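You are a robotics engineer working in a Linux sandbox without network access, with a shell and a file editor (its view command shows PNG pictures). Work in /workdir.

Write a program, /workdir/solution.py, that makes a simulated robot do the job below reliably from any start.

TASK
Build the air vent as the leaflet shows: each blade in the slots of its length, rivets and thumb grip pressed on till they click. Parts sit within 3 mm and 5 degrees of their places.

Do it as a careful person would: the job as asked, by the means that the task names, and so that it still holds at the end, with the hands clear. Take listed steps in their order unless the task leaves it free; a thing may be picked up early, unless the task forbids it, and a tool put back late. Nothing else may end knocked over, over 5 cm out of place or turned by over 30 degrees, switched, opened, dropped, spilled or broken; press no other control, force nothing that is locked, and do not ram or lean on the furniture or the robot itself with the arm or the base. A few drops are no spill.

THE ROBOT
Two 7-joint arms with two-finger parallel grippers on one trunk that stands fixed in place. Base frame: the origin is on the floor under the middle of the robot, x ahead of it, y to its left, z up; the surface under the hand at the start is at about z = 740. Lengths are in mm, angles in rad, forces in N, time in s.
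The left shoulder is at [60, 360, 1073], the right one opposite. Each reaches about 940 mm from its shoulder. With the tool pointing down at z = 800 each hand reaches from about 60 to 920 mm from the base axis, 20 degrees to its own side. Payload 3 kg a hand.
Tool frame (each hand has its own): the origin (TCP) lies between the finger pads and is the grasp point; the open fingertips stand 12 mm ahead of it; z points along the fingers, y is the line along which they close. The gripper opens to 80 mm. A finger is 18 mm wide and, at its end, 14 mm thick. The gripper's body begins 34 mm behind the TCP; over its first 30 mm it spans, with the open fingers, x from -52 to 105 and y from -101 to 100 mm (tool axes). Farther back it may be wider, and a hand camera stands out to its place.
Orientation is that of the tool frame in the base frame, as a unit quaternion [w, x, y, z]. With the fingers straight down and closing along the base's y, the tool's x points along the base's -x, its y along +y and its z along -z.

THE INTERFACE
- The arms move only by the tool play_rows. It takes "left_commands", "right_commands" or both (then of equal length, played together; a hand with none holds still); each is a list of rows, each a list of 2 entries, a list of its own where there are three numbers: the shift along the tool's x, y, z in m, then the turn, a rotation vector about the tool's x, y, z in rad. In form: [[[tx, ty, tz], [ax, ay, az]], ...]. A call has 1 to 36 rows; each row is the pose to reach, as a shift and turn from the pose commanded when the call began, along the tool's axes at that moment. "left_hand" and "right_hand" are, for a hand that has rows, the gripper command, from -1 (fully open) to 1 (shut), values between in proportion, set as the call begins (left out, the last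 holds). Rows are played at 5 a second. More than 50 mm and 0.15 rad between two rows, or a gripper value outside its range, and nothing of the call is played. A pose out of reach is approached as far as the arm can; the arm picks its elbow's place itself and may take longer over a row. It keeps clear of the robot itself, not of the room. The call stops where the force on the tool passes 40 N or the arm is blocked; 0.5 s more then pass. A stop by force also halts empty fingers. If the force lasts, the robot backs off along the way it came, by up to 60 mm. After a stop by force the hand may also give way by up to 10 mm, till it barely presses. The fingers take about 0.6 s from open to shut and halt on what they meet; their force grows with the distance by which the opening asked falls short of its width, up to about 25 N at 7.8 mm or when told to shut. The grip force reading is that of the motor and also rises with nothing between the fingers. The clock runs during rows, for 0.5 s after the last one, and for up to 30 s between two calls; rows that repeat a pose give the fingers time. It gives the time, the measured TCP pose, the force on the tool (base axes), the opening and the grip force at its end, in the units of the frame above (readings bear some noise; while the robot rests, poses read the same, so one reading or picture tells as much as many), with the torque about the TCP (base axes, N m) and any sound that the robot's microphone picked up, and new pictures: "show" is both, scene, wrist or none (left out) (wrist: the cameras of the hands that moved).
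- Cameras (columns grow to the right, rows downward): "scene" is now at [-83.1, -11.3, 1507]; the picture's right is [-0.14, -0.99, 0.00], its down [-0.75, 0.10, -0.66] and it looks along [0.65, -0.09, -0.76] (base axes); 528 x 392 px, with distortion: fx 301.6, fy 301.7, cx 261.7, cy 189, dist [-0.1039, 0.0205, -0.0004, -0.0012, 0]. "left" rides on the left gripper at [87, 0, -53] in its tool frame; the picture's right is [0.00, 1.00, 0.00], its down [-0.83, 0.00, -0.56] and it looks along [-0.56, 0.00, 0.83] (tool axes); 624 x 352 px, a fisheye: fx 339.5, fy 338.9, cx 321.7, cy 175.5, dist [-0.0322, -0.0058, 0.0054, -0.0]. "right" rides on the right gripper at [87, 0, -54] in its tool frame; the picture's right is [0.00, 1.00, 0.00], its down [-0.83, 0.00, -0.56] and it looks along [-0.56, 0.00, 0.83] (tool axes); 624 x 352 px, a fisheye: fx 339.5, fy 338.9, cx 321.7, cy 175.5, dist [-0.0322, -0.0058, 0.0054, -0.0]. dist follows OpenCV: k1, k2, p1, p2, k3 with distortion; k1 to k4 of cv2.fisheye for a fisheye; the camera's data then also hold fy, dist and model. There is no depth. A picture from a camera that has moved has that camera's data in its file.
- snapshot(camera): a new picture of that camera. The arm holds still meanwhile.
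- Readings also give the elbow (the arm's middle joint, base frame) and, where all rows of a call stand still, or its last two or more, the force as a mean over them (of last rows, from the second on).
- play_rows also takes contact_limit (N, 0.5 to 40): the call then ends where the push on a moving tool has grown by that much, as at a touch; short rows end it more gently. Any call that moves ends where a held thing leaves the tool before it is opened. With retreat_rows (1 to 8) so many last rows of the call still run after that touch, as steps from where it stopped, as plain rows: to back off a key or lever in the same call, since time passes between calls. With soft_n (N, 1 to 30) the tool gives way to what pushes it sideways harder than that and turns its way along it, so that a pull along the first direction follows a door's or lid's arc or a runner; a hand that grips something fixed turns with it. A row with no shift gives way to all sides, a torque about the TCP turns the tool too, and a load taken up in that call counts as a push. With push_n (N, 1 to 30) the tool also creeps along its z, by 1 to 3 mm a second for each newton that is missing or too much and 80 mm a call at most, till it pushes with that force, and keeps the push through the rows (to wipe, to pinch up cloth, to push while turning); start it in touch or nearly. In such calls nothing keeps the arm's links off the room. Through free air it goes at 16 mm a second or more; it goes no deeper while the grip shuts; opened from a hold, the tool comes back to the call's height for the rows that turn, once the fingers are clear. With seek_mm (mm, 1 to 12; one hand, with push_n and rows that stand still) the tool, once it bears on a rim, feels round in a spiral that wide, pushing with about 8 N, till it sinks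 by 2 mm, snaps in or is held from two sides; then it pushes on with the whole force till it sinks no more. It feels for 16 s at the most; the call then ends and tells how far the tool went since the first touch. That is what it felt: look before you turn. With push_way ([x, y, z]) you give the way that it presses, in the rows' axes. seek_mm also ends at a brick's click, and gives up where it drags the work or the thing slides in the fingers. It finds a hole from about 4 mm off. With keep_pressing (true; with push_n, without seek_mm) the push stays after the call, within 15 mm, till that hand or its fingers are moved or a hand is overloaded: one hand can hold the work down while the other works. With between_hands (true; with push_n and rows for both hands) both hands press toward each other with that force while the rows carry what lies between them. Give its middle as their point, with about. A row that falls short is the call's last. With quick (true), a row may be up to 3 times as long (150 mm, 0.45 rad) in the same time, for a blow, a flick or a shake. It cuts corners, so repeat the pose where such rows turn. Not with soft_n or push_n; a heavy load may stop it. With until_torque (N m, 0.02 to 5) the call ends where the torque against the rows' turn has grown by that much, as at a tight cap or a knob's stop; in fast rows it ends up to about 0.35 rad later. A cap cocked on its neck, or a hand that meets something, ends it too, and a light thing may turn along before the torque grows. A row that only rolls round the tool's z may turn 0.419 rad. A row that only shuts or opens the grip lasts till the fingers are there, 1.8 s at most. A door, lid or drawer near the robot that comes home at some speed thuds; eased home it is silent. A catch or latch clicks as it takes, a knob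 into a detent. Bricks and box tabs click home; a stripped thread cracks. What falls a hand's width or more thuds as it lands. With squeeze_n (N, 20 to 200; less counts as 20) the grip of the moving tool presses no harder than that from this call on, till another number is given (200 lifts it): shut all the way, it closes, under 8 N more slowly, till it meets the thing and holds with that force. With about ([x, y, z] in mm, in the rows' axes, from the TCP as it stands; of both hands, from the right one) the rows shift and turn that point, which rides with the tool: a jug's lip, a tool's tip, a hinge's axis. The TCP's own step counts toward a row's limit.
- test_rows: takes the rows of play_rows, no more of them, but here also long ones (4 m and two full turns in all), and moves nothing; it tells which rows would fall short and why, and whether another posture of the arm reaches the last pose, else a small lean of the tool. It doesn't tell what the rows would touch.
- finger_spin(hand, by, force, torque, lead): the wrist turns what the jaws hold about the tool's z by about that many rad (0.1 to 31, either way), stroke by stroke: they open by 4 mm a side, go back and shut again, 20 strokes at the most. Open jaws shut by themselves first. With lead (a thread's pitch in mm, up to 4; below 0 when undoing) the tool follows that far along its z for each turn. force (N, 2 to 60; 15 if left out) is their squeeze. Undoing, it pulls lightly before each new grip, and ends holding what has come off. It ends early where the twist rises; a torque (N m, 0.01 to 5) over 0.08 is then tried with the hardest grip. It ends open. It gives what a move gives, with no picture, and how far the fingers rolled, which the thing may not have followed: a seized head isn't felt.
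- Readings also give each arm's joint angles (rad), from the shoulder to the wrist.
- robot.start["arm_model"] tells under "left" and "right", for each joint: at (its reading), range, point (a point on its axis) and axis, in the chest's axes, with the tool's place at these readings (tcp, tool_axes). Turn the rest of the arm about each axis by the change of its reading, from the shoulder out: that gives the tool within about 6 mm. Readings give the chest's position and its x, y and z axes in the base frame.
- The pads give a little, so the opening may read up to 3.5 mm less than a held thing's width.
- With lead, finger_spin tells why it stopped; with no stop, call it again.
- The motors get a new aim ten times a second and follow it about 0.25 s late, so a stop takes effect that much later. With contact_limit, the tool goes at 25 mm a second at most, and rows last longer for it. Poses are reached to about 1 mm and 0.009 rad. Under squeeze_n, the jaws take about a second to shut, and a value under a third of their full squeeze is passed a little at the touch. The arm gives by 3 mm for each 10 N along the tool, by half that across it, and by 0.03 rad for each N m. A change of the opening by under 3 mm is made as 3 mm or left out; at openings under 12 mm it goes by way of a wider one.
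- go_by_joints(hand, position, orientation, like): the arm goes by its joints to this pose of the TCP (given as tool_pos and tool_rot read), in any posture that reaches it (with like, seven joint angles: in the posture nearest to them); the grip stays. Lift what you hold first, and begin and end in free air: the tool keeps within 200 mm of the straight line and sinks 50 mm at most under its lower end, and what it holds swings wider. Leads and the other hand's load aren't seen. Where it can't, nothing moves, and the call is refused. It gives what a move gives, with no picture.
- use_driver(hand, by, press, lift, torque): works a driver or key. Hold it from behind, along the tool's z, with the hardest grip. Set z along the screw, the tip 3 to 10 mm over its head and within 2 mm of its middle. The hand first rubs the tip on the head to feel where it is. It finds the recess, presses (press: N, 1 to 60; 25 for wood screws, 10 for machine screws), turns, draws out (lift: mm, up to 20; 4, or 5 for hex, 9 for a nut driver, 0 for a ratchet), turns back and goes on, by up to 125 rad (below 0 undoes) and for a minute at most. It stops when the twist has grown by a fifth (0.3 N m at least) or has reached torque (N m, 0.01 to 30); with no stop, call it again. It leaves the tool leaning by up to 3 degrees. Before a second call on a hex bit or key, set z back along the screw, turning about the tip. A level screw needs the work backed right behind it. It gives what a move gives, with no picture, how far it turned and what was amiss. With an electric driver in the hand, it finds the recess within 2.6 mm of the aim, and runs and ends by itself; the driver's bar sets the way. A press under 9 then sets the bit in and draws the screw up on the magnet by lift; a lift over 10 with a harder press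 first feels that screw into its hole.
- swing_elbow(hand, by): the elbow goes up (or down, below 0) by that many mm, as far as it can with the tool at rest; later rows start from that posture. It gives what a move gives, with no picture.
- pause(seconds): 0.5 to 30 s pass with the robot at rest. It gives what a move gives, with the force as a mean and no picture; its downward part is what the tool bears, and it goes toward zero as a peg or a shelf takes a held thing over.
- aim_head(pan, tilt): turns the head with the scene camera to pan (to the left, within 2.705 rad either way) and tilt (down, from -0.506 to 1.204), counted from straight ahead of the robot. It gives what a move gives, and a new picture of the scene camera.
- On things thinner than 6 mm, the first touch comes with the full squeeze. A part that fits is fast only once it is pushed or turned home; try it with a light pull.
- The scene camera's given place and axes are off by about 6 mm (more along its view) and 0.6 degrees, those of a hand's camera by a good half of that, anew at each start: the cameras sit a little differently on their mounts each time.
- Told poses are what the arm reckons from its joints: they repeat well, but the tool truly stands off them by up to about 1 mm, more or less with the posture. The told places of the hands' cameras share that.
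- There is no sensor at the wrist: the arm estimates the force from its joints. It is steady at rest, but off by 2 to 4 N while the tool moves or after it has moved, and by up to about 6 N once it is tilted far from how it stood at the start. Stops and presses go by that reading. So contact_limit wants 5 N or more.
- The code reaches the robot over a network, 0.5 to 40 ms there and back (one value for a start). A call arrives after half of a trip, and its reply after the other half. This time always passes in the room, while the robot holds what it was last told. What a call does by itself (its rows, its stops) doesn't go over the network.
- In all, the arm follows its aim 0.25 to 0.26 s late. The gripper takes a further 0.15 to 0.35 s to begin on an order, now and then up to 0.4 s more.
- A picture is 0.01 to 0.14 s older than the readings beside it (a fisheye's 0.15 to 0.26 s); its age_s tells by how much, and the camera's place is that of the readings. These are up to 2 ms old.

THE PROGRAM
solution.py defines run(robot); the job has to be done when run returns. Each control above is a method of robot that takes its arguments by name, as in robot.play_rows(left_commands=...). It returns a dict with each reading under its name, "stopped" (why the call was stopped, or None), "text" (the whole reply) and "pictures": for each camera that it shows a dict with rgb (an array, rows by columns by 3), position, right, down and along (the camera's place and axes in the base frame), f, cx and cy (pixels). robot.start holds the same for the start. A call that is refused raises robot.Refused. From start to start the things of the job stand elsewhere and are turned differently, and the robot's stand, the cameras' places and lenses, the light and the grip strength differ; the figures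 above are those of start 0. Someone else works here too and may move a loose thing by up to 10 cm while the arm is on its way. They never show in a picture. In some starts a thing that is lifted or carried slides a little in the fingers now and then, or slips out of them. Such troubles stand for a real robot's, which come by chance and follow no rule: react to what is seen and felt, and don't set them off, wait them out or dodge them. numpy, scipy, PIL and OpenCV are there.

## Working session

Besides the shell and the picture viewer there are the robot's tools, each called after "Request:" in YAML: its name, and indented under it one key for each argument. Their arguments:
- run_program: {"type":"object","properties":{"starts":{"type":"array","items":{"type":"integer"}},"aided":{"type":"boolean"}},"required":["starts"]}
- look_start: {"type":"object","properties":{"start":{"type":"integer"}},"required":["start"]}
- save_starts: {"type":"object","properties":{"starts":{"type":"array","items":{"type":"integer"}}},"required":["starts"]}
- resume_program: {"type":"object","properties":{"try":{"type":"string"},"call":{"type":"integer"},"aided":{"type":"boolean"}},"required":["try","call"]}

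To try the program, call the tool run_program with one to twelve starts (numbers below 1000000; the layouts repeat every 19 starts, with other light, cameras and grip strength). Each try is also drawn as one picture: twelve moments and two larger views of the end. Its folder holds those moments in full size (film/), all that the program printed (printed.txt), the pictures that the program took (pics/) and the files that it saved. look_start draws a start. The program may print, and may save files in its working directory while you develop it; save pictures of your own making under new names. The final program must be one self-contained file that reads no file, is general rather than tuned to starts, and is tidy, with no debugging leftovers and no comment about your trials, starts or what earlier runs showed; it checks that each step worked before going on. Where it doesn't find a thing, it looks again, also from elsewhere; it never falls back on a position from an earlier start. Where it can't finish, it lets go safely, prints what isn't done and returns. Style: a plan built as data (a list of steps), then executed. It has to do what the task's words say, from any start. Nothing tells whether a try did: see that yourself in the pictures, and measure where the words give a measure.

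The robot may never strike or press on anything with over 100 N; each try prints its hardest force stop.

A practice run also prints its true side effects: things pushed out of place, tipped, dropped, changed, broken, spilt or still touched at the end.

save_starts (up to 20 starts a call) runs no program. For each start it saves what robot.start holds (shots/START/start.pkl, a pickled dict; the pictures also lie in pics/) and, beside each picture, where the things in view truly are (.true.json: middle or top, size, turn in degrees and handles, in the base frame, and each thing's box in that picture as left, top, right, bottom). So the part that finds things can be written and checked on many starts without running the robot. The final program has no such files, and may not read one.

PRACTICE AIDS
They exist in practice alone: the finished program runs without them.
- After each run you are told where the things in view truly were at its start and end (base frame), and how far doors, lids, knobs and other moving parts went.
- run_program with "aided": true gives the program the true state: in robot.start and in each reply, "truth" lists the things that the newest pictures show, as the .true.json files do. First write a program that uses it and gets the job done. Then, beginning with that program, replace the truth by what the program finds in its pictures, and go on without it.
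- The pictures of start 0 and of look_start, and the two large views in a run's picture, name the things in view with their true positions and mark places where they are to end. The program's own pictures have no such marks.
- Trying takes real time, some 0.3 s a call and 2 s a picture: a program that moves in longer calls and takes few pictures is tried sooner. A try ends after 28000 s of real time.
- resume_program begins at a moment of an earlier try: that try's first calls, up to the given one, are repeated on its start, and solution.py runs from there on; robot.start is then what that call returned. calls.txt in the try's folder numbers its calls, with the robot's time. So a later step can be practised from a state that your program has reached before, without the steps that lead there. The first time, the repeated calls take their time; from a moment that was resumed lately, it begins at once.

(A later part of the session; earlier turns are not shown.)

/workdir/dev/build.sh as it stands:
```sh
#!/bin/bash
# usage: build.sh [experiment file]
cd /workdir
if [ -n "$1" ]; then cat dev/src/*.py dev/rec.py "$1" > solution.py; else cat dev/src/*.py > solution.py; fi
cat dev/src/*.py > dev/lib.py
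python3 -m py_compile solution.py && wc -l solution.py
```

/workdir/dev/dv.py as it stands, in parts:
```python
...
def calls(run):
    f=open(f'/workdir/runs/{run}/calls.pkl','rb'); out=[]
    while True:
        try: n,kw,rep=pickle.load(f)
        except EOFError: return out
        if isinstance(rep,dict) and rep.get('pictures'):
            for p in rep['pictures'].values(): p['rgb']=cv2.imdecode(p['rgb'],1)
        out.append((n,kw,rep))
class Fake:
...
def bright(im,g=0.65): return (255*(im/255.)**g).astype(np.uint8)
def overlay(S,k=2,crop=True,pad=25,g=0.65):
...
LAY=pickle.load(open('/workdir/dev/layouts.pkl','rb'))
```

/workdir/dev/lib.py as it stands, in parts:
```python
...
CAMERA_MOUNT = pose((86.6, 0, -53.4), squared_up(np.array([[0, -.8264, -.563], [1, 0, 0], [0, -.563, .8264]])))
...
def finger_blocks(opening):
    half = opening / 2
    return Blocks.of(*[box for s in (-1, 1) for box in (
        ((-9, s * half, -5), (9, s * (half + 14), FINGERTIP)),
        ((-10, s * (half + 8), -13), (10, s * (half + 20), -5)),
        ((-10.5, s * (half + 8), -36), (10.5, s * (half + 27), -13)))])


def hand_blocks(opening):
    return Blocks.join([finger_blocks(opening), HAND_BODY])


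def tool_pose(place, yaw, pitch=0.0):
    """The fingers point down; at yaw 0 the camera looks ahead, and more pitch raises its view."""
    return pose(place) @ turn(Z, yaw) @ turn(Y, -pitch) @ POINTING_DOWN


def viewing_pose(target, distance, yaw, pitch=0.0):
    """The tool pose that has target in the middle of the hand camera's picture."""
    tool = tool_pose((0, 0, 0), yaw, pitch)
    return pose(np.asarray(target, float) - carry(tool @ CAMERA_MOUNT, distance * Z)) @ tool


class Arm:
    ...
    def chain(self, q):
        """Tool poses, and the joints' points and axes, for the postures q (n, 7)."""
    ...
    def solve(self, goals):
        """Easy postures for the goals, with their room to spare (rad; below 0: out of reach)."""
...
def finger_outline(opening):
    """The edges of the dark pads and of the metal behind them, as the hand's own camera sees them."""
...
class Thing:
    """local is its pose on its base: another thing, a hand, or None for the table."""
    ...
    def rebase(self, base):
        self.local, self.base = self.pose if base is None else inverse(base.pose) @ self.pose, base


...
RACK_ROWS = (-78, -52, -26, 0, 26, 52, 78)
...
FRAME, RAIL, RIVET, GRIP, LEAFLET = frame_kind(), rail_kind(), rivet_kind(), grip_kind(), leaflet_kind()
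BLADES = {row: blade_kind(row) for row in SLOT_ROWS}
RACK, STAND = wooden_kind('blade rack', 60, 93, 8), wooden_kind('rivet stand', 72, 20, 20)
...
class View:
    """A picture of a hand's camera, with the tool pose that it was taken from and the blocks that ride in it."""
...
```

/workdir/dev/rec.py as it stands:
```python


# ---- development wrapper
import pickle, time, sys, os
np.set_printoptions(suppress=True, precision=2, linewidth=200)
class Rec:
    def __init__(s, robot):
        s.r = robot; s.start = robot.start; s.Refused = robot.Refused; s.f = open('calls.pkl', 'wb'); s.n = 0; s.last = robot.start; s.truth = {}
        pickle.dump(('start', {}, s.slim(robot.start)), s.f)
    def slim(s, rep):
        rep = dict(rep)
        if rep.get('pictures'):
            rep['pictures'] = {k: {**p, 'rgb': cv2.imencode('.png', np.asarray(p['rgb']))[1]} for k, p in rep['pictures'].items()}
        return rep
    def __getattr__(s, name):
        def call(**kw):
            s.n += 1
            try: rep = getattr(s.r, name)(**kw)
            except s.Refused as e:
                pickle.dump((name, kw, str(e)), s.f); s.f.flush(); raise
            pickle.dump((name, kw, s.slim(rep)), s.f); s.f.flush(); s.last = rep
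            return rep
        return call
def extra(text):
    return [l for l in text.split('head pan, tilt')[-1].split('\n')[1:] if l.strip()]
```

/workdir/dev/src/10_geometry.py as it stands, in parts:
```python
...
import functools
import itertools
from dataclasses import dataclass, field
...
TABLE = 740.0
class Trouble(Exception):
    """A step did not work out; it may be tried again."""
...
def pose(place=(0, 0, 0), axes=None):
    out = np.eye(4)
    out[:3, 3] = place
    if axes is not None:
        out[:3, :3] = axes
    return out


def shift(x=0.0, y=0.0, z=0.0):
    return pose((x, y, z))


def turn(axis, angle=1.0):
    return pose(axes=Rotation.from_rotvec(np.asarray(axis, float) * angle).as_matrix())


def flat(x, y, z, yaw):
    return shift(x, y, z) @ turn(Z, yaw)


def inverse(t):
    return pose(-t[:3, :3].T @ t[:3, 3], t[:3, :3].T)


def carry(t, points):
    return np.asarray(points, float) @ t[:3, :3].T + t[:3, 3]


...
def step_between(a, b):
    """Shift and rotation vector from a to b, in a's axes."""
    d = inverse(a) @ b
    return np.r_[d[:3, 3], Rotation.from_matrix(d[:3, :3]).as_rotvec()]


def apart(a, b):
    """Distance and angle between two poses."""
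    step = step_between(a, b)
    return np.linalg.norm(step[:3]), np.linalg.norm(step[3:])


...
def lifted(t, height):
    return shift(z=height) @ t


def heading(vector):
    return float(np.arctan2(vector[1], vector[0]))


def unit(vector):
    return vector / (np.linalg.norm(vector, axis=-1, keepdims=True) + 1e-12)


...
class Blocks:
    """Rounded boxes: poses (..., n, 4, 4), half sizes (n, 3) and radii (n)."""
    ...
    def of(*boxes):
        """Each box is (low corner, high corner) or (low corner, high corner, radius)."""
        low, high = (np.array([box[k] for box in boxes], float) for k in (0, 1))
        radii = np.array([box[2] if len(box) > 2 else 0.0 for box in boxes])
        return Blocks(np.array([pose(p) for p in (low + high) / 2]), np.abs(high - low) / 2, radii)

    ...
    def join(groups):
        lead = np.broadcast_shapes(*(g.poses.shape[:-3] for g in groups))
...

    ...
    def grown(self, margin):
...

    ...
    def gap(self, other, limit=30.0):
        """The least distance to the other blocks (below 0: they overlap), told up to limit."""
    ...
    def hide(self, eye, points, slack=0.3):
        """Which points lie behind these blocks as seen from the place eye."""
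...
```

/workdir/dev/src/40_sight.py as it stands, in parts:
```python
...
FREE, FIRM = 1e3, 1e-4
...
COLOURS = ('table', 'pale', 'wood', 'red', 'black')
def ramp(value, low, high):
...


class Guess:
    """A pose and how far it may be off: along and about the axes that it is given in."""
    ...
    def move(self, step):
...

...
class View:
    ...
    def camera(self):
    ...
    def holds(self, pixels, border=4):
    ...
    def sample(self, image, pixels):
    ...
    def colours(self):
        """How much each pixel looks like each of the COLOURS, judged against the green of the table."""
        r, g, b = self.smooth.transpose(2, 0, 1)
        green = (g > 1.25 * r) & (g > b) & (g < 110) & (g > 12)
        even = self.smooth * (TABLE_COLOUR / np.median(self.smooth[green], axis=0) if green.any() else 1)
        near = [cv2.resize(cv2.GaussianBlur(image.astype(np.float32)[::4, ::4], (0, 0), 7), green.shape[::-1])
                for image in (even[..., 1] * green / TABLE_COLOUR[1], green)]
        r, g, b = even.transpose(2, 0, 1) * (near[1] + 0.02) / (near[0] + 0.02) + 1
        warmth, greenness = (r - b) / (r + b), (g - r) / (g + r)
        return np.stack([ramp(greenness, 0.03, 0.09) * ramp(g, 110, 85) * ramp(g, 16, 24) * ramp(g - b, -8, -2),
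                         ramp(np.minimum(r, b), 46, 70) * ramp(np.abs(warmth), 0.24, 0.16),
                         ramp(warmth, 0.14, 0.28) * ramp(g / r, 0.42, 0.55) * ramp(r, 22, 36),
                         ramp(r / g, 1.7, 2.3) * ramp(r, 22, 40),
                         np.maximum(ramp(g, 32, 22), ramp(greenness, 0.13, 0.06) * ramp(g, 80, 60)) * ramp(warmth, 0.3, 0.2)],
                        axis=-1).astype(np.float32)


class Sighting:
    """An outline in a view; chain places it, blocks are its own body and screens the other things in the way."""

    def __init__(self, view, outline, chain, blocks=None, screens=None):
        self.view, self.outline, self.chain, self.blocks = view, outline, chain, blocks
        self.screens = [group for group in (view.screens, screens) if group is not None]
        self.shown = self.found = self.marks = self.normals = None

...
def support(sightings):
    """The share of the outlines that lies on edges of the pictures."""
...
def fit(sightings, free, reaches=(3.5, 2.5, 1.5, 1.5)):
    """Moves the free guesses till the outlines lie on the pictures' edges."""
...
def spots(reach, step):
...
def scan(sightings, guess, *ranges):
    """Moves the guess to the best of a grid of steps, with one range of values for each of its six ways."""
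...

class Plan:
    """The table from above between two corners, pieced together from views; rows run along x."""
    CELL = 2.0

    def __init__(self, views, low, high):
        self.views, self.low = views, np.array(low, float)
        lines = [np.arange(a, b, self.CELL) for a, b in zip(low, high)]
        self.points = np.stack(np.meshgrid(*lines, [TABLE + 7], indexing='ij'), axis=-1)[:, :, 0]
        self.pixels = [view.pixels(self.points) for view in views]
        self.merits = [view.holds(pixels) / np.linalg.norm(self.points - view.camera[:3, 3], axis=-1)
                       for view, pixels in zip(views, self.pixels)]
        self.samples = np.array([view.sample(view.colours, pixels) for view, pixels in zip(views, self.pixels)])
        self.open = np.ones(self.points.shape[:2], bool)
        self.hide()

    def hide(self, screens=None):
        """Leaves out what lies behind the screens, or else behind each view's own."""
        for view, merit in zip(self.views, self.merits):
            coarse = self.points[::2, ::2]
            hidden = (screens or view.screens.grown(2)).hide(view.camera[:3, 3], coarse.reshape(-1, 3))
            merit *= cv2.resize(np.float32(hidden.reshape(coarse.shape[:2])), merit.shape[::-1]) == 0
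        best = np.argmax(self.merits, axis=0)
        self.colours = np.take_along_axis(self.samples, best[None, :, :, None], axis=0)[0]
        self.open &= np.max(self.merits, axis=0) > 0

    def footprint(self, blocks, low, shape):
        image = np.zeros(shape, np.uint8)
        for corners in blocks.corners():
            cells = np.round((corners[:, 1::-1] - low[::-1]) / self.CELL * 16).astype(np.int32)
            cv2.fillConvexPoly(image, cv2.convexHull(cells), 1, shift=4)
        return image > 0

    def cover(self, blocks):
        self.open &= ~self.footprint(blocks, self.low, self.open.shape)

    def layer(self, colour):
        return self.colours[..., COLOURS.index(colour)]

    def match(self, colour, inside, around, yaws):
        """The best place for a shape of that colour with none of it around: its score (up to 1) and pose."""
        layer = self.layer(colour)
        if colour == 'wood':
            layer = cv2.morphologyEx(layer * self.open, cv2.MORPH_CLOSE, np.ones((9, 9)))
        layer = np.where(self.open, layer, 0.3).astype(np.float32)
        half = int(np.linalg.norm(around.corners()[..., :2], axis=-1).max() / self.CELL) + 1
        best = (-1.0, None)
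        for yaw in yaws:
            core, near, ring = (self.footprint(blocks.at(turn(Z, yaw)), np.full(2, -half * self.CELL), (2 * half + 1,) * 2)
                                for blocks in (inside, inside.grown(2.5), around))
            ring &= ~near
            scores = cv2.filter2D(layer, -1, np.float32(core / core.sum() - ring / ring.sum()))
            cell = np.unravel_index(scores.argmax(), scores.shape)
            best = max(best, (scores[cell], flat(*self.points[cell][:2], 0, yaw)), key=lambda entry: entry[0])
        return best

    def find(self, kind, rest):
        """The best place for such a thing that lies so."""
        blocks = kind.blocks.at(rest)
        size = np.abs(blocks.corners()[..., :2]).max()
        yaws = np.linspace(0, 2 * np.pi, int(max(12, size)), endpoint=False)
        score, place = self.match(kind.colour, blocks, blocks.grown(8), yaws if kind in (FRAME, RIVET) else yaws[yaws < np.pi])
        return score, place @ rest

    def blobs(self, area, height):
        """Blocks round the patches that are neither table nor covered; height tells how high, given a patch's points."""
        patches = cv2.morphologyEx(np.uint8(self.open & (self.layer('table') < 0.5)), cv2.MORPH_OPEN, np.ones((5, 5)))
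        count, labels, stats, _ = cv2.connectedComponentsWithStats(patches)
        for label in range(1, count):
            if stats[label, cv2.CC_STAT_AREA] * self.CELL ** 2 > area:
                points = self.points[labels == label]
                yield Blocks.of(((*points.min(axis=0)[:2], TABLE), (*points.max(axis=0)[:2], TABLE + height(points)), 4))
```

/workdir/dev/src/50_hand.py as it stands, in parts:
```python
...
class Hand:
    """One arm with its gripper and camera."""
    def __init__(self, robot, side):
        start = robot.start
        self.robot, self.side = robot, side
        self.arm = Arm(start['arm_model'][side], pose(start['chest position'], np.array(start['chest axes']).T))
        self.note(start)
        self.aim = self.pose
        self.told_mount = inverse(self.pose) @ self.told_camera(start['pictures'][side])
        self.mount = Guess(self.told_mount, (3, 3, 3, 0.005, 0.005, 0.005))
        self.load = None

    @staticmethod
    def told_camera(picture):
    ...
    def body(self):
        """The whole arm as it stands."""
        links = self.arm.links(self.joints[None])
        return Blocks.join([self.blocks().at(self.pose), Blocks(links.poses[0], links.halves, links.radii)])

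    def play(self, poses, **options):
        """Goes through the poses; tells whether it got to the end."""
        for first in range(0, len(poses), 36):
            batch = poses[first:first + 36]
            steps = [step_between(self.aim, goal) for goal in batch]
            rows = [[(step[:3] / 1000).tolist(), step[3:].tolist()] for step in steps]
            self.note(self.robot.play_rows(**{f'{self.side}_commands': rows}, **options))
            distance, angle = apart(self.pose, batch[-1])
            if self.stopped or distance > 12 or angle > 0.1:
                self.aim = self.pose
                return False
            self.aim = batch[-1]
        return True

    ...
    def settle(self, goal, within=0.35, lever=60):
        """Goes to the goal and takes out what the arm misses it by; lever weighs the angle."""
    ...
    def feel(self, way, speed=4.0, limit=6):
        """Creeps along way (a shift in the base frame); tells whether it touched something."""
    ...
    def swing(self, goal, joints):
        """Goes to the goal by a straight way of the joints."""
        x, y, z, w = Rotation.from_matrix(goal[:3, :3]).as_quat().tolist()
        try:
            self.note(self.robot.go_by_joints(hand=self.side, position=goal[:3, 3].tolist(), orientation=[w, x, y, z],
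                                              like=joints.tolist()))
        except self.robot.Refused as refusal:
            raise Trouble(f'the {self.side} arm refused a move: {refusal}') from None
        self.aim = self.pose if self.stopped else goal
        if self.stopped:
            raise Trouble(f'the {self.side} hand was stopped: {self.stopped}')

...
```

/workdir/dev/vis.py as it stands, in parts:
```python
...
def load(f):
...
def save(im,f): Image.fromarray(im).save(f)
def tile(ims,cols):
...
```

View /workdir/pics/a.png

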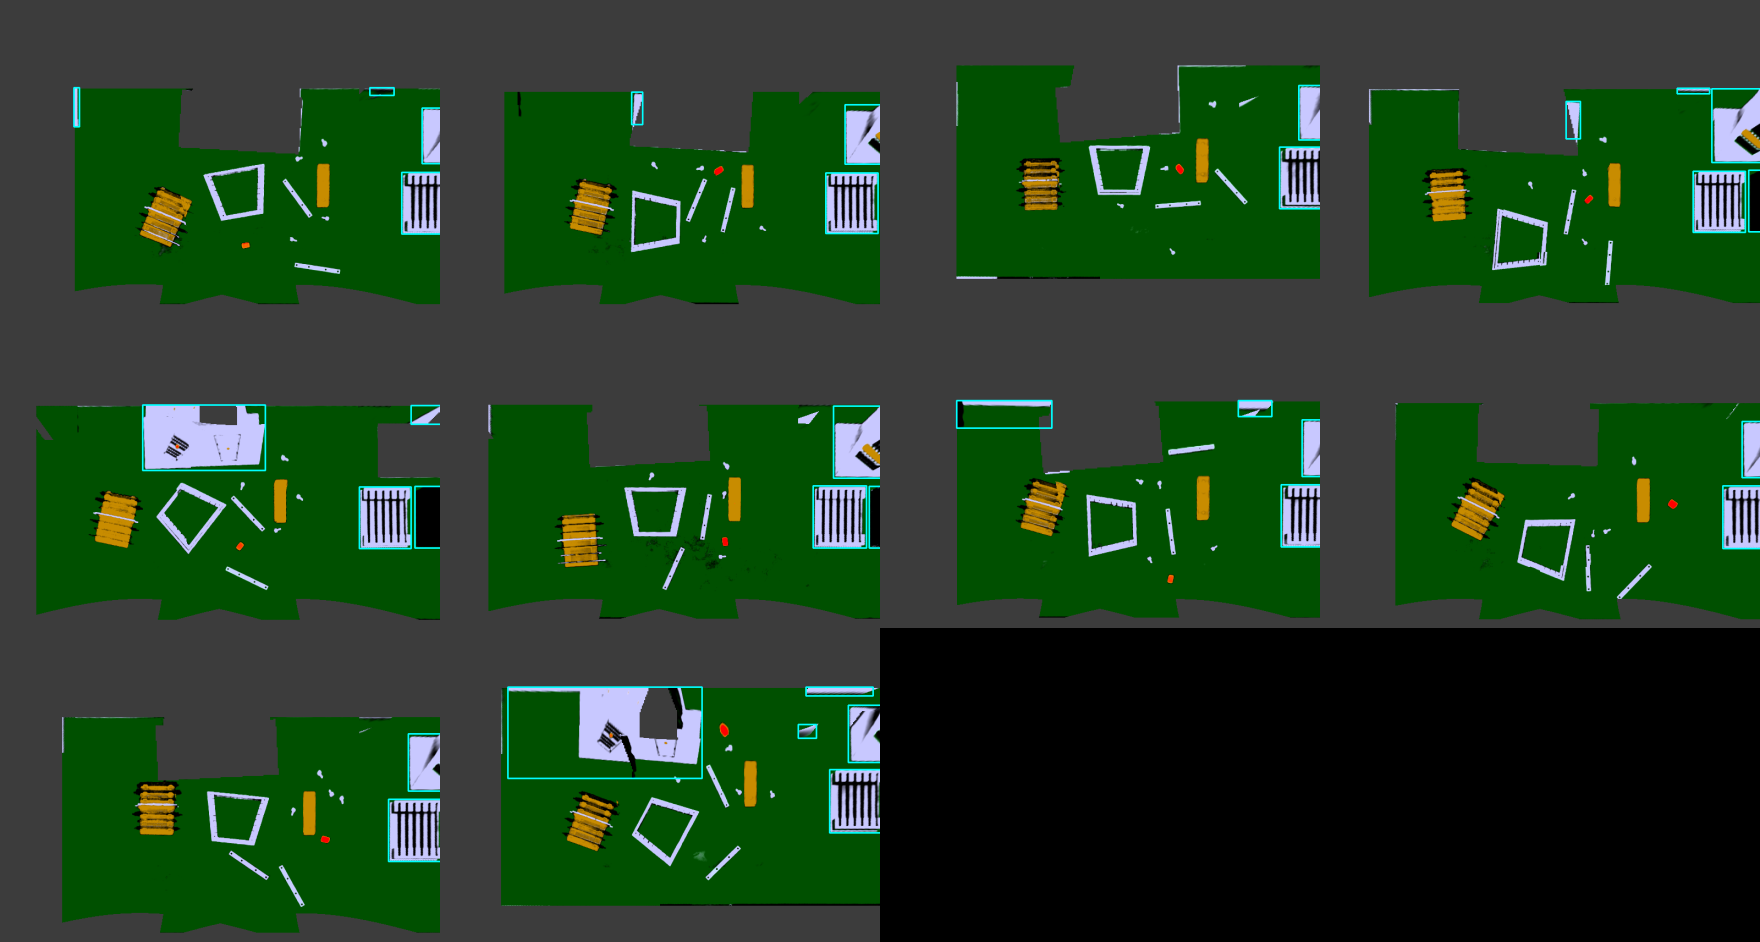

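```bash
cd /workdir && python3 - <<'E'
p='dev/src/40_sight.py'; s=open(p).read()
s=s.replace("ramp(g / r, 0.42, 0.55) * ramp(r, 22, 36)","ramp(r / g, 1.8, 1.55) * ramp(r, 22, 36)").replace("ramp(r / g, 1.7, 2.3)","ramp(r / g, 1.5, 1.8)")
i=s.index('class Plan:')
s=s[:i]+'''class Plan:
    """The table from above between two corners, pieced together from views; rows run along x."""

    def __init__(self, views, low, high, cell=2.5, screens=None):
        self.low, self.cell = np.array(low[:2], float), cell
        lines = [np.arange(a, b, cell) for a, b in zip(self.low, high)]
        self.points = np.stack(np.meshgrid(*lines, [TABLE + 7], indexing='ij'), axis=-1)[:, :, 0]
        best = np.zeros(self.points.shape[:2])
        self.colours = np.zeros((*best.shape, len(COLOURS)), np.float32)
        coarse = self.points[::2, ::2]
        for view in views:
            eye, pixels = view.camera[:3, 3], view.pixels(self.points)
            blocks = Blocks.join([view.screens.grown(3), screens] if screens else [view.screens.grown(3)])
            hidden = np.float32(blocks.hide(eye, coarse.reshape(-1, 3))).reshape(coarse.shape[:2])
            merit = view.holds(pixels) * (cv2.resize(hidden, best.shape[::-1]) == 0) / np.linalg.norm(self.points - eye, axis=-1)
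            self.colours[merit > best] = view.sample(view.colours, pixels)[merit > best]
            best = np.maximum(best, merit)
        self.open = best > 0

    def footprint(self, blocks, low, shape):
        image = np.zeros(shape, np.uint8)
        for corners in blocks.corners():
            cells = np.round((corners[:, 1::-1] - low[::-1]) / self.cell * 16).astype(np.int32)
            cv2.fillConvexPoly(image, cv2.convexHull(cells), 1, shift=4)
        return image > 0

    def cover(self, blocks):
        self.open &= ~self.footprint(blocks, self.low, self.open.shape)

    def layer(self, colour):
        return self.colours[..., COLOURS.index(colour)] * self.open

    def match(self, colour, inside, around, yaws):
        """The best place for a shape of that colour with none of it around: its score (up to 1) and pose."""
        layer = self.layer(colour)
        if colour == 'wood':
            layer = cv2.morphologyEx(layer, cv2.MORPH_CLOSE, np.ones((round(18 / self.cell) | 1,) * 2))
        layer = np.where(self.open, layer, 0.1).astype(np.float32)
        half = int(np.linalg.norm(Blocks.join([inside, around]).corners()[..., :2], axis=-1).max() / self.cell) + 1
        best = (-1.0, np.eye(4))
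        for yaw in yaws:
            core, near, ring = (self.footprint(blocks.at(turn(Z, yaw)), np.full(2, -half * self.cell), (2 * half + 1,) * 2)
                                for blocks in (inside, inside.grown(3), around))
            ring &= ~near
            scores = cv2.filter2D(layer, -1, np.float32(core / core.sum() - 1.5 * ring / ring.sum()),
                                  borderType=cv2.BORDER_CONSTANT)
            cell = np.unravel_index(scores.argmax(), scores.shape)
            best = max(best, (scores[cell], flat(*self.points[cell][:2], 0, yaw)), key=lambda entry: entry[0])
        return best

    def find(self, kind, rest):
        """The best place for such a thing that lies so."""
        blocks = kind.blocks.at(rest)
        yaws = np.linspace(0, 2 * np.pi, int(max(24, np.abs(blocks.corners()[..., :2]).max())), endpoint=False)
        score, place = self.match(kind.colour, blocks, blocks.grown(9), yaws if kind in (FRAME, RIVET) else yaws[yaws < np.pi])
        return score, place @ rest

    def table_ends(self):
        """The low and high corner of what shows as table."""
        table = self.layer('table') > 0.5
        xs, ys = self.points[table.sum(axis=1) * self.cell > 90, 0, 0], self.points[0, table.sum(axis=0) * self.cell > 90, 1]
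        return np.array([xs[0], ys[0]]), np.array([xs[-1], ys[-1]])

    def clutter(self, area=9000, height=45):
        """Blocks round the large patches that are neither table nor covered."""
        patches = cv2.morphologyEx(np.uint8(self.open & (self.layer('table') < 0.5)), cv2.MORPH_OPEN, np.ones((3, 3)))
        count, labels, stats, _ = cv2.connectedComponentsWithStats(patches)
        found = [self.points[labels == k] for k in range(1, count) if stats[k, cv2.CC_STAT_AREA] * self.cell ** 2 > area]
        return [Blocks.of(((*p.min(axis=0)[:2], TABLE), (*p.max(axis=0)[:2], TABLE + height), 4)) for p in found]


'''
open(p,'w').write(s)
p='dev/src/40_sight.py'; s=open(p).read()
s=s.replace('''    def __init__(self, view, outline, chain, blocks=None, screens=None):
        self.view, self.outline, self.chain, self.blocks = view, outline, chain, blocks
        self.screens = [group for group in (view.screens, screens) if group is not None]
''','''    def __init__(self, view, outline, chain, blocks=None, screens=()):
        self.view, self.outline, self.chain, self.blocks, self.screens = view, outline, chain, blocks, list(screens)
''')
open(p,'w').write(s)
p='dev/src/50_hand.py'; s=open(p).read()
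s=s.replace("        self.load = None\n","        self.load = None\n        self.parked = False\n")
s=s.replace("""        for first in range(0, len(poses), 36):""","""        self.parked = False
        for first in range(0, len(poses), 36):""")
s=s.replace("""        x, y, z, w = Rotation.from_matrix(goal""","""        self.parked = False
        x, y, z, w = Rotation.from_matrix(goal""")
s=s.replace('''        return Blocks.join([self.blocks().at(self.pose), Blocks(''','''        return Blocks.join([self.blocks().at(self.pose), Blocks(''')
open(p,'w').write(s)
E
cat > dev/src/60_bench.py <<'E'
# ---------------------------------------------------------------- the bench

ON_TABLE = (FREE, FREE, 0.25, 0.001, 0.001, FREE)
LOOSE = ((RAIL, 2), (GRIP, 1), (RIVET, 4))
TRAVEL_GAP = 14.0


def walls(back, left):
    return Blocks.of(((-200, -1500, TABLE - 60), (1500, 1500, TABLE)), ((back, -1500, TABLE), (back + 99, 1500, 1900)),
                     ((150, left, TABLE), (1500, left + 99, 1900)))


class Bench:
    """What is known of the table and the things on it, and the moving and looking that rest on that."""

    def __init__(self, robot):
        self.hands = [Hand(robot, side) for side in ('left', 'right')]
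        self.room = walls(1500, 1500)
        self.ends = (np.array([160, -1100]), np.array([1300, 900]))
        self.clutter = []
        self.things = []

    def other(self, hand):
        return self.hands[1 - self.hands.index(hand)]

    def all(self, kind):
        return [thing for thing in self.things if thing.kind is kind]

    @property
    def frame(self):
        return self.all(FRAME)[0]

    def lying(self, leave=()):
        """The blocks of everything on the table."""
        return [*self.clutter, *(thing.blocks.grown(4 if thing.kind is LEAFLET else 0) for thing in self.things
                                 if thing not in leave and thing.base not in self.hands)]

    def obstacles(self, leave=()):
        return Blocks.join([self.room, *self.lying(leave)])

    # -- moving

    def gaps(self, hand, joints, tools=None):
        """How clear the arm is, as it is now, of the things and of the other arm in these postures."""
        tools = hand.arm.chain(joints)[0] if tools is None else tools
        moving = Blocks.join([hand.blocks().at(tools), hand.arm.links(joints)])
        return moving.gap(Blocks.join([self.obstacles(), self.other(hand).body().grown(3)]))

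    def way_is_clear(self, hand, start, end):
        shares = np.linspace(0, 1, int(np.abs(end - start).max() / 0.03) + 3)[:, None]
        joints = start + shares * (end - start)
        tools = hand.arm.chain(joints)[0]
        places = tools[:, :3, 3]
        if (np.linalg.norm(places - places[0] - shares * (places[-1] - places[0]), axis=1).max() > 160
                or places[:, 2].min() < places[[0, -1], 2].min() - 35):
            return False
        gaps = self.gaps(hand, joints, tools)
        return bool(np.all(gaps >= np.minimum(TRAVEL_GAP, np.minimum(gaps[0] - 1 + 40 * shares, gaps[-1] - 1 + 40 * (1 - shares))[:, 0])))

    def route(self, hand, goal, joints):
        """Stops (pose, joints) on a clear way to the goal."""
        if self.way_is_clear(hand, hand.joints, joints):
            return [(goal, joints)]
        inward = [np.r_[unit(hand.arm.shoulder[:2] - end[:2, 3]), 0] for end in (hand.pose, goal)]
        stops = np.array([lifted(pose(way * back) @ end, up) for end, way in zip((hand.pose, goal), inward)
                          for up, back in ((50, 0), (100, 60), (30, 110), (200, 130))]
                         + [tool_pose((x, y * hand.arm.shoulder[1], z), 0) for x, y, z in ((480, 0.7, 1020), (520, 0.2, 980))]
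                         + [self.parking(hand)])
        postures, room = hand.arm.solve(stops)
        nodes = [(hand.pose, hand.joints), *zip(stops[room > 0], postures[room > 0]), (goal, joints)]
        queue, reached = [(0.0, (0,))], set()
        while queue:
            length, path = heapq.heappop(queue)
            last = path[-1]
            if last in reached or len(path) > 1 and not self.way_is_clear(hand, nodes[path[-2]][1], nodes[last][1]):
                continue
            if last == len(nodes) - 1:
                return [nodes[k] for k in path[1:]]
            reached.add(last)
            for k, (_, posture) in enumerate(nodes):
                heapq.heappush(queue, (length + 0.2 + np.linalg.norm((posture - nodes[last][1])[:6]), (*path, k)))
        return None

    def travel(self, hand, goal, joints=None):
        if joints is None:
            (joints,), (room,) = hand.arm.solve([goal])
            if room < 0:
                raise Trouble(f'a pose is out of the {hand.side} arm\'s reach')
        stops = self.route(hand, goal, joints)
        if stops is None and not self.other(hand).parked and not self.other(hand).load:
            self.park(self.other(hand), patient=False)
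            stops = self.route(hand, goal, joints)
        if stops is None:
            raise Trouble(f'the {hand.side} arm has no clear way')
        for stop in stops:
            hand.swing(*stop)

    @staticmethod
    def parking(hand):
        return tool_pose((430, hand.arm.shoulder[1], 1220), 0)

    def park(self, hand, patient=True):
        if not hand.parked:
            if patient:
                self.travel(hand, self.parking(hand))
            else:
                for stop in self.route(hand, self.parking(hand), hand.arm.solve([self.parking(hand)])[0][0]) or ():
                    hand.swing(*stop)
            hand.parked = apart(hand.pose, self.parking(hand))[0] < 10

    # -- looking

    def look(self, hand):
        """A view from where the hand stands."""
        other = self.other(hand)
        links = other.arm.links(other.joints[None])
        return hand.look([hand_blocks(other.opening).at(other.pose), Blocks(links.poses[0], links.halves, links.radii)])

    def viewpoints(self, hand, target, distance, pitch=-0.3, unlike=()):
        """Poses and postures, the best first, from which the hand's camera sees target; unlike lists views to differ from."""
        ways = np.array([(yaw, tilt, far) for yaw in np.arange(16) * np.pi / 8 for tilt in (-0.55, -0.3, 0, 0.3) for far in (1, 1.4)])
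        tools = np.array([viewing_pose(target, distance * far, yaw, tilt) for yaw, tilt, far in ways])
        joints, room = hand.arm.solve(tools)
        eyes = (tools @ CAMERA_MOUNT)[:, :3, 3]
        screens = Blocks.join([*(thing.blocks for thing in self.all(LEAFLET)), self.other(hand).body()])
        cost = (np.abs(ways[:, 1] - pitch) + 2 * (ways[:, 2] - 1) + 0.08 * np.abs(joints - hand.joints).sum(axis=1)
                + 2 * np.maximum(0.3 - room, 0))
        for view in unlike:
            cost += 1.5 * np.maximum(tools[:, :3, 1] @ view.tool.pose[:3, 1], 0)
        usable = (room > 0.05) & (self.gaps(hand, joints, tools) > TRAVEL_GAP + 4) & ~screens.hide(lifted(pose(target), 15)[:3, 3], eyes)
        return [(cost[k], tools[k], joints[k]) for k in np.argsort(cost) if usable[k]]

    def look_at(self, target, distance, hand=None, **wishes):
        """A view of target by that hand, or else by the free hand that has the best one."""
        for clearing in (False, True):
            hands = [hand] if hand else [free for free in self.hands if not free.load]
            if clearing:
                for idle in self.hands:
                    if idle is not hand and not idle.load:
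                        self.park(idle)
            options = [(*option, free) for free in hands for option in self.viewpoints(free, target, distance, **wishes)[:1]]
            if options:
                cost, tool, joints, looker = min(options, key=lambda option: option[0])
                if clearing or cost < 1.5 or self.other(looker).parked:
                    self.travel(looker, tool, joints)
                    return self.look(looker)
        raise Trouble('there is no place to look from')

    def sightings(self, thing, chain, views):
        others = [*self.lying([thing]), *(hand.load.blocks for hand in self.hands if hand.load and hand.load is not thing)]
        screens = [Blocks.join(others)] if others else []
        return [Sighting(view, thing.kind.outline, chain, thing.kind.blocks, [view.screens, *screens]) for view in views]

    def refine(self, thing, views, reach=3.0):
        """Fits a thing that lies on the table to the views, within reach of where it is thought to be; gives the support."""
        guess = Guess(thing.pose, ON_TABLE)
        sightings = self.sightings(thing, (guess,), views)
        size = np.abs(thing.kind.blocks.corners()).max()
        step = max(reach / 7, 1.3 * min(np.linalg.norm(view.camera[:3, 3] - thing.pose[:3, 3]) for view in views) / 340)
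        scan(sightings, guess, spots(reach, step), spots(reach, step), [0], [0], [0], spots(1.4 * reach, step) / size)
        fit(sightings, [guess])
        return support(sightings), guess.pose

    # -- getting to know the table

    def overview(self):
        """Views of the whole table."""
        views = []
        for hand in self.hands:
            self.park(self.other(hand))
            for x, y, z, pitch in ((470, 0.8, 1080, 0.05), (450, 0.8, 1060, -0.4), (520, 0.15, 1060, -0.3)):
                self.travel(hand, tool_pose((x, y * hand.arm.shoulder[1], z), 0, pitch))
                views.append(self.look(hand))
        return views

    def chart_room(self, views):
        """Finds the walls and the leaflets."""
        low, high = Plan(views, (160, -1100), (1300, 900), 5).table_ends()
        self.room, self.ends = walls(*(high - 8)), (low + 6, high - 10)
        plan = Plan(views, *self.ends, 4)
        self.things = [thing for thing in self.things if thing.kind is not LEAFLET]
        for _ in range(2):
            score, place = plan.match('pale', Blocks.of(((4, -208, 0), (24, 208, 0))), Blocks.of(((-14, -228, 0), (6, 228, 0))),
                                      spots(0.25, 0.02))
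            if score > 0.6:
                guess = Guess(place @ LEAFLET.rests[0], (FREE, FREE, 1, FIRM, FIRM, FREE))
                sightings = [Sighting(view, LEAFLET.outline, (guess,), screens=[view.screens]) for view in views]
                scan(sightings, guess, spots(8, 1.5), spots(24, 2), [0], [0], [0], spots(0.02, 0.01))
                fit(sightings, [guess], (5, 3, 2))
                self.things.append(Thing(LEAFLET, guess.pose))
                plan.cover(LEAFLET.blocks.at(guess.pose).grown(10))

    def plan(self, views, leave=(), middle=None, reach=0, cell=2.5):
        """A plan of the table, or of a part of it, with the known things covered."""
        low, high = self.ends
        if middle is not None:
            low, high = np.maximum(low, middle[:2] - reach), np.minimum(high, middle[:2] + reach)
        screens = [*(thing.blocks.grown(6) for thing in self.all(LEAFLET)), *(h.load.blocks for h in self.hands if h.load)]
        plan = Plan(views, low, high, cell, Blocks.join(screens) if screens else None)
        for blocks in self.lying(leave):
            plan.cover(blocks.grown(5))
        return plan

    def chart(self, plan, wanted):
        """Adds the best finds of the plan till there are so many things of each kind."""
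        for kind, count in wanted:
            while len(self.all(kind)) < count:
                score, place = plan.find(kind, kind.rests[0])
                if score < 0.4:
                    break
                self.things.append(Thing(kind, place))
                plan.cover(Blocks.of(((-100, -100, 0), (100, 100, 0))).at(place) if kind is RACK else kind.blocks.at(place).grown(8))

    def calibrate(self, hand, views):
        """Finds how the camera truly sits, from the hand's open fingers and, if that is known, the frame."""
        fingers = finger_outline(hand.opening)
        offset = Guess(np.eye(4))
        scan([Sighting(views[0], fingers, (views[0].tool, offset))], offset, spots(8, 0.7), spots(6, 0.6), spots(8, 0.7), [0], [0], [0])
        hand.mount.pose = inverse(offset.pose) @ hand.mount.pose
        sightings, free = [Sighting(view, fingers, (view.tool,)) for view in views], [hand.mount]
        if self.all(FRAME):
            self.frame.local = self.refine(self.frame, views, 9)[1]
            guess = Guess(self.frame.pose, (FREE, FREE, 0.3, FIRM, FIRM, FREE))
            sightings += self.sightings(self.frame, (guess,), views)
            free += [guess, *(view.tool for view in views)]
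        fit(sightings, free, (5, 3.5, 2.5, 1.5, 1.5))
        if self.all(FRAME):
            self.frame.local = guess.pose
        return support(sightings)

    def survey(self):
        views = self.overview()
        for hand in self.hands:
            self.calibrate(hand, [view for view in views if view.chain[1] is hand.mount])
        self.chart_room(views)
        self.chart(self.plan(views, cell=4), ((FRAME, 1), (RACK, 1), (STAND, 1)))
        for hand in self.hands[::-1]:
            self.park(self.other(hand))
            close = []
            for _ in range(3):
                close.append(self.look_at(self.frame.pose[:3, 3], 240, hand, unlike=close))
            self.calibrate(hand, close)
        self.chart_room(views)
        self.things = [thing for thing in self.things if thing.kind in (LEAFLET, FRAME)]
        plan = self.plan(views)
        self.chart(plan, ((RACK, 1), (STAND, 1)))
        self.clutter = plan.clutter()
        for blocks in self.clutter:
            plan.cover(blocks.grown(5))
        self.chart(plan, LOOSE)


E
sed -i 's/^import itertools/import heapq\nimport itertools/' dev/src/10_geometry.py
cat >> dev/rec.py <<'E'
def describe(bench):
    for t in bench.things: print(t.kind.name, t.pose[:3, 3].round(1), round(np.degrees(heading(t.pose[:3, 2 if t.kind is RIVET else 0])), 1), end='; ')
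    print()
E
cat > dev/e3.py <<'E'
def run(robot):
    robot = Rec(robot); bench = Bench(robot); t0 = time.process_time()
    L, R = bench.hands
    bench.survey(); describe(bench); print(bench.ends, [b.corners()[0][[0, 7], :2].ravel() for b in bench.clutter], time.process_time() - t0)
    for h in bench.hands: print(h.side, h.mount.offset() * [1, 1, 1, 1e3, 1e3, 1e3])
    def go(h, T):
        try: bench.travel(h, T); return True
        except Trouble as e: print(e, T[:3, 3]); return False
    K = flat(559, 382, 740, np.radians(-102)); FL = bench.frame.pose
    rack = bench.all(RACK)[0]; rack.local = K
    blades = [Thing(BLADES[r], shift(0, y, 18), rack) for r, y in zip((20, -40, 60, 0, -60, 40, -20), RACK_ROWS)]; bench.things += blades
    for yaw, pitch, d, at in ((-0.21, -0.45, 200, (0, 0, 20)), (-0.21, 0.1, 200, (0, 0, 20)), (-0.21, 0.3, 140, (50, -70, 20)), (-1.78, 0, 170, (-50, 0, 20)), (1.36, 0, 170, (50, 0, 20)), (-1.0, 0, 160, (-50, -70, 20)), (-1.78, -0.5, 150, (-50, 0, 20))):
        if go(L, viewing_pose(carry(K, at), d, yaw, pitch)): L.look()
    B = K @ shift(z=18); G = tool_pose((0, 0, 10 - 9 + 12.4), 0)
    L.fingers(12)
    go(L, lifted(B @ G, 50)); L.settle(lifted(B @ G, 16)); L.look()
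    print('touch', L.feel(-16 * Z), L.pose[:3, 3]); L.fingers(0); print(L.opening, robot.last['left_gripper_force']); L.look()
    blades[3].rebase(L); L.load = blades[3]
    L.move(lifted(L.aim, 50), 40); L.look()
    go(L, tool_pose((520, 100, 900), 0.0)); L.look()
    for at, d, yaw, pitch in (((520, 100, 885), 260, 1.57, 0.95), ((450, 100, 885), 200, 1.3, 0.85), ((590, 100, 885), 200, 1.8, 0.85)):
        if go(R, viewing_pose(at, d, yaw, pitch)): R.look()
    bench.park(R)
    seat = FL @ turn(Z, np.pi) @ shift(z=-3)
    go(L, lifted(seat @ G, 70)); L.look(); L.settle(lifted(seat @ G, 18)); L.look()
    for k in range(8):
        t = L.feel(-3 * Z, 2.5); print(t, step_between(seat @ G, L.pose) * [1, 1, 1, 1e3, 1e3, 1e3], L.force, extra(L.text))
        if t: break
    L.look(); L.fingers(8); print(L.opening); blades[3].rebase(bench.frame); L.load = None; L.look(); L.move(lifted(L.aim, 60), 30); L.look()
    for yaw, pitch, d, at in ((0.91, 0.2, 170, (0, 0, 0)), (0.91, 0.2, 140, (70, 0, 0)), (-0.66, -0.3, 140, (70, 0, 0))):
        if go(L, viewing_pose(carry(FL, at), d, yaw, pitch)): L.look()
E
dev/build.sh dev/e3.py; cat > dev/c6.py <<'E'
from dv import *
for s in range(10):
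    H,V=views(f'009_start{s}'); t0=time.time()
    b=Bench(Fake(calls(f'009_start{s}')[0][2])); b.hands=list(H.values())
    for h in b.hands: sp=b.calibrate(h,[v for v in V if v.side==h.side])
    b.chart_room(V); b.chart(b.plan(V,cell=4),((FRAME,1),(RACK,1),(STAND,1)))
    plan=b.plan(V); b.clutter=plan.clutter()
    for c in b.clutter: plan.cover(c.grown(5))
    b.chart(plan,LOOSE)
    print(s,'%.2f'%sp,b.ends[1],[(t.pose[:2,3].round().tolist(),round(np.degrees(heading(t.pose[:3,0])),1)) for t in b.all(LEAFLET)],len(b.clutter),end=' ')
    for kind,name in((FRAME,'vent frame'),(RACK,'blade rack'),(STAND,'rivet stand'),(RAIL,'keeper rail'),(GRIP,'red thumb grip'),(RIVET,'push rivet')):
        tr=[t for t in LAY[s] if t['name']==name]
        print('|',*['%.0f'%min([np.linalg.norm(np.array(t['centre'][:2])-x.pose[:2,3]) for t in tr] or [-1]) for x in b.all(kind)],end='')
    print(' %.1fs'%(time.time()-t0))
E
python3 dev/c6.py
```

```text
1205 solution.py
0 0.99 [965. 520.] [([759.0, -70.0], np.float64(-3.6))] 2 | 3| 2| -1| 2 5| 2| 10 6 8 5 2.7s
1 0.97 [965. 570.] [([760.0, -110.0], np.float64(-2.9))] 3 | 3| -1| 1| 1 3| 1| 10 8 5 8 2.7s
2 0.95 [1065.  520.] [([810.0, -80.0], np.float64(4.1))] 2 | 2| 4| -1| 2 4| 2| 9 9 8 92 2.7s
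3 0.94 [970. 620.] [([750.0, 80.0], np.float64(-3.1))] 3 | 4| -1| 5| 1 2| 3| 8 6 11 7 2.8s
4 0.95 [960. 670.] [([748.0, 66.0], np.float64(1.9)), ([708.0, -794.0], np.float64(-0.1))] 2 | 5| 3| -1| 4 6| 2| 8 7 5 8 3.1s
5 0.95 [970. 620.] [([759.0, 36.0], np.float64(3.2))] 3 | 4| -1| 5| 3 1| 2| 9 11 6 10 2.7s
6 0.90 [970. 525.] [([743.0, -10.0], np.float64(5.2))] 2 | 1| 4| -1| 5 3| 2| 7 10 6 6 2.8s
7 0.97 [965. 520.] [([761.0, 14.0], np.float64(-2.3))] 2 | 4| -1| 1| 3 2| 2| 8 11 10 8 2.7s
8 0.88 [960. 565.] [([756.0, 8.0], np.float64(2.3))] 2 | 2| 8| -1| 2 2| 3| 3 5 10 5 2.7s
9 0.57 [1075.  570.] [([813.0, 82.0], np.float64(-4.3)), ([815.0, -869.0], np.float64(0.5))] 2 | 3| 3| -1| 5 6| 7| 7 10 9 7 3.1s
```

```bash
cd /workdir && python3 - <<'E'
p='dev/src/60_bench.py'; s=open(p).read()
a=s.index("        offset = Guess(np.eye(4))\n"); b=s.index("        sightings, free = [Sighting(view, fingers")
s=s[:a]+'''        offset, told = Guess(np.eye(4)), Guess(hand.told_mount)
        scan([Sighting(view, fingers.at(inverse(told.pose)), (view.tool, told, offset)) for view in views[:2]], offset,
             spots(7, 0.6), spots(7, 0.6), spots(13, 1.0), [0], [0], [0])
        hand.mount.pose = hand.mount.pose @ inverse(offset.pose) if False else told.pose @ inverse(offset.pose)
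'''+s[b:]
s=s.replace("hand.mount.pose @ inverse(offset.pose) if False else ","")
s=s.replace("        offset, told = Guess(np.eye(4)), Guess(hand.told_mount)\n","        offset, told = Guess(np.eye(4)), Guess(hand.told_mount)\n        hand.mount.pose = told.pose\n")
open(p,'w').write(s)
E
dev/build.sh dev/e3.py; cat > dev/c7.py <<'E'
from dv import *
ims=[]
for s in range(19):
    st=pickle.load(open(f'shots/{s}/start.pkl','rb')); b=Bench(Fake(st))
    for h in b.hands:
        v=View(st['pictures'][h.side],h.pose,h.mount,finger_blocks(80).at(h.pose)); t=time.time(); sp=b.calibrate(h,[v])
        print(s,h.side[0],'%.2f'%sp,(h.mount.offset()[:3]@h.told_mount[:3,:3]).round(1),end='  ')
        if s==9: ims.append(overlay([Sighting(v,finger_outline(80),(v.tool,))],3))
    if s%2: print()
print(time.time()-t); save(tile(ims,1),'pics/a.png')
E
python3 dev/c7.py
```

```text
1207 solution.py
0 l 0.85 [ 2.3 -2.5  0.3]  0 r 1.00 [ 1.8 -0.6 -1.6]  1 l 0.99 [  1.7   0.5 -10.4]  1 r 1.00 [-0.9  1.2 -3.5]  
2 l 0.98 [-0.5  0.4 -7. ]  2 r 0.94 [ 0.9  5.4 -2.4]  3 l 0.97 [-1.2 -0.3 -9.3]  3 r 0.89 [ 0.2  0.4 -5.6]  
4 l 0.95 [ 3.8  3.3 -0.1]  4 r 0.94 [-0.1  0.9  0.5]  5 l 0.88 [ 0.1  2.5 -0.8]  5 r 0.96 [ 0.1  0.4 -2.2]  
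6 l 0.91 [ 5.4  0.2 -7.2]  6 r 0.86 [ 2.  -2.2 -1.8]  7 l 0.89 [ 0.9 -0.1  5.4]  7 r 0.99 [2.  1.4 4.5]  
8 l 0.92 [-1.6 -0.9 -2.6]  8 r 0.93 [ 2.6 -1.9  0.3]  9 l 0.96 [-0.1  1.1 -0.5]  9 r 0.60 [ 6.  -4.3 -6. ]  
10 l 0.93 [ 2.1 -5.1 -9.1]  10 r 1.00 [ 1.7  1.5 -5.9]  11 l 0.91 [ 0.7  2.2 -4.6]  11 r 0.98 [ 0.8  2.6 -2.3]  
12 l 0.92 [ 1.4 -2.3 -1.4]  12 r 0.70 [ 2.9 -4.1  7.9]  13 l 0.96 [-0.7  4.1 -4.9]  13 r 0.98 [ 0.2  1.2 -0. ]  
14 l 0.97 [-1.2 -2.  -2.7]  14 r 0.90 [ 1.4 -2.5  0.8]  15 l 0.96 [-4.5  0.7 -5.4]  15 r 0.92 [ 2.  -1.7  1.7]  
16 l 0.94 [ 2.3  0.1 -3.5]  16 r 0.96 [2.6 4.1 1.8]  17 l 0.78 [-0.1 -3.7  2.9]  17 r 0.91 [ 3.1 -1.7 -1.9]  
18 l 0.96 [ 4.3 -0.1 -6.3]  18 r 0.81 [ 0.8 -2.1  2. ]  0.33774590492248535
```

Request:
run_program:
  starts: [4]

```text
start 4: the program ran to its end; ended at 162 s after 116 calls; force stops 0; side effects: none; picture: runs/010_start4/film.png
truly, at the start (base frame, mm): vent frame middle [577.0, 116.0, 750.0], turned 142.0 degrees; black vent blade middle [584.0, 376.0, 758.0], turned -102.0 degrees; black vent blade middle [508.0, 392.0, 758.0], turned -102.0 degrees; black vent blade middle [635.0, 365.0, 758.0], turned -102.0 degrees; silver vent blade middle [559.0, 382.0, 760.0], turned -102.0 degrees; black vent blade middle [482.0, 398.0, 758.0], turned -102.0 degrees; black vent blade middle [610.0, 371.0, 758.0], turned -102.0 degrees; black vent blade middle [533.0, 387.0, 758.0], turned -102.0 degrees; keeper rail middle [577.0, -102.0, 744.0], turned -47.0 degrees; keeper rail middle [344.0, -100.0, 744.0], turned -26.0 degrees; push rivet middle [635.0, -293.0, 746.0], turned -127.0 degrees; push rivet middle [676.0, -82.0, 746.0], turned 162.0 degrees; push rivet middle [519.0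, -210.0, 746.0], turned -71.0 degrees; push rivet middle [780.0, -238.0, 746.0], turned -111.0 degrees; red thumb grip middle [458.0, -73.0, 746.0], turned 143.0 degrees; blade rack middle [559.0, 382.0, 748.0], turned -102.0 degrees
truly, at the end (base frame, mm): vent frame middle [577.0, 116.0, 750.0], turned 142.0 degrees; black vent blade middle [584.0, 376.0, 758.0], turned -102.0 degrees; black vent blade middle [508.0, 392.0, 758.0], turned -102.0 degrees; black vent blade middle [635.0, 365.0, 758.0], turned -102.0 degrees; silver vent blade middle [578.0, 116.0, 754.0], turned -38.0 degrees; black vent blade middle [482.0, 398.0, 758.0], turned -102.0 degrees; black vent blade middle [610.0, 371.0, 758.0], turned -102.0 degrees; black vent blade middle [533.0, 387.0, 758.0], turned -102.0 degrees; keeper rail middle [577.0, -102.0, 744.0], turned -47.0 degrees; keeper rail middle [344.0, -100.0, 744.0], turned -26.0 degrees; push rivet middle [635.0, -293.0, 746.0], turned -127.0 degrees; push rivet middle [676.0, -82.0, 746.0], turned 162.0 degrees; push rivet middle [519.0, -210.0, 746.0], turned -71.0 degrees; red thumb grip middle [458.0, -73.0, 746.0], turned 143.0 degrees; blade rack middle [559.0, 382.0, 748.0], turned -102.0 degrees; leaflet middle [850.0, 69.0, 873.0], turned -88.0 degrees
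frame [576.7 115.8 753.8] 142.0; leaflet [750.   65.3 747.7] 1.9; leaflet [ 709.8 -795.   746.1] -0.2; blade rack [558.5 381.  740. ] 77.4; rivet stand [ 618.5 -219.   740. ] 0.0; keeper rail [ 576.  -101.5  744.5] 43.4; keeper rail [ 341.  -101.5  744.5] 65.1; thumb grip [458.5 -74.  746.5] 150.0; rivet [ 781.  -231.5  746.5] 60.0; rivet [ 641.  -286.5  746.5] 45.0; rivet [ 516.  -204.   746.5] 105.0; rivet [683.5 -84.  746.5] -15.0; 
(array([ 201., -919.]), array([965., 670.])) [array([ 449.5, -923. ,  675. , -710. ]), array([ 449.5, -695.5,  672.5, -507.5])] 8.437095118
left [-2.39  3.74 -1.45 -3.94 -6.33 -0.03]
right [-0.68  0.21  0.56 -1.31 -6.53  3.4 ]
touch False [559.1 382.  771. ]
2.5 43.9
the right arm has no clear way [613.     1.43 939.31]
False [ -0.22   0.11 -14.93   2.11   1.42  -1.56] [-0.3 -0.4  1.5] []
False [ -0.14   0.05 -11.53   0.87   3.96  -1.56] [-0.4  0.   1.6] []
False [-0.02  0.21 -9.33  2.11  1.42 -1.56] [ 0.2 -0.3  1.8] []
False [ 0.2   0.17 -5.63  0.87  3.96 -1.56] [ 0.7 -0.1  0.8] []
False [ 0.06  0.15 -3.63  2.11  1.42 -1.56] [0.7 0.1 1.3] []
False [-0.16  0.2  -1.03 -0.43  0.18 -1.56] [-0.2  0.2  6.1] []
True [-0.08  0.13 -1.13  2.11  1.42 -1.56] [ 0.  -0.2  3.1] ["stopped in row 6 (left hand): the force on the tool changed by as much as was asked; the commanded pose now lies on the row's line, as far along as the tool got"]
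7.1
```

```bash
cd /workdir && ls runs/010_start4/pics/*.png | wc -l && cat > dev/c8.py <<'E'
from dv import *
H,V=views('010_start4'); print([(i,v.side[0],v.call) for i,v in enumerate(V)])
save(tile([bright(v.rgb[::-1,::-1],0.7) for v in V[12:21]+V[23:]],3),'pics/a.png')
E
python3 dev/c8.py
```

```text
36
[(0, 'l', 4), (1, 'l', 7), (2, 'l', 10), (3, 'r', 14), (4, 'r', 17), (5, 'r', 20), (6, 'r', 23), (7, 'r', 26), (8, 'r', 29), (9, 'l', 33), (10, 'l', 36), (11, 'l', 39), (12, 'l', 42), (13, 'l', 45), (14, 'l', 48), (15, 'l', 51), (16, 'l', 54), (17, 'l', 57), (18, 'l', 60), (19, 'l', 66), (20, 'l', 70), (21, 'l', 73), (22, 'l', 76), (23, 'r', 79), (24, 'r', 83), (25, 'l', 88), (26, 'l', 92), (27, 'l', 101), (28, 'l', 104), (29, 'l', 107), (30, 'l', 110), (31, 'l', 113), (32, 'l', 116)]
```

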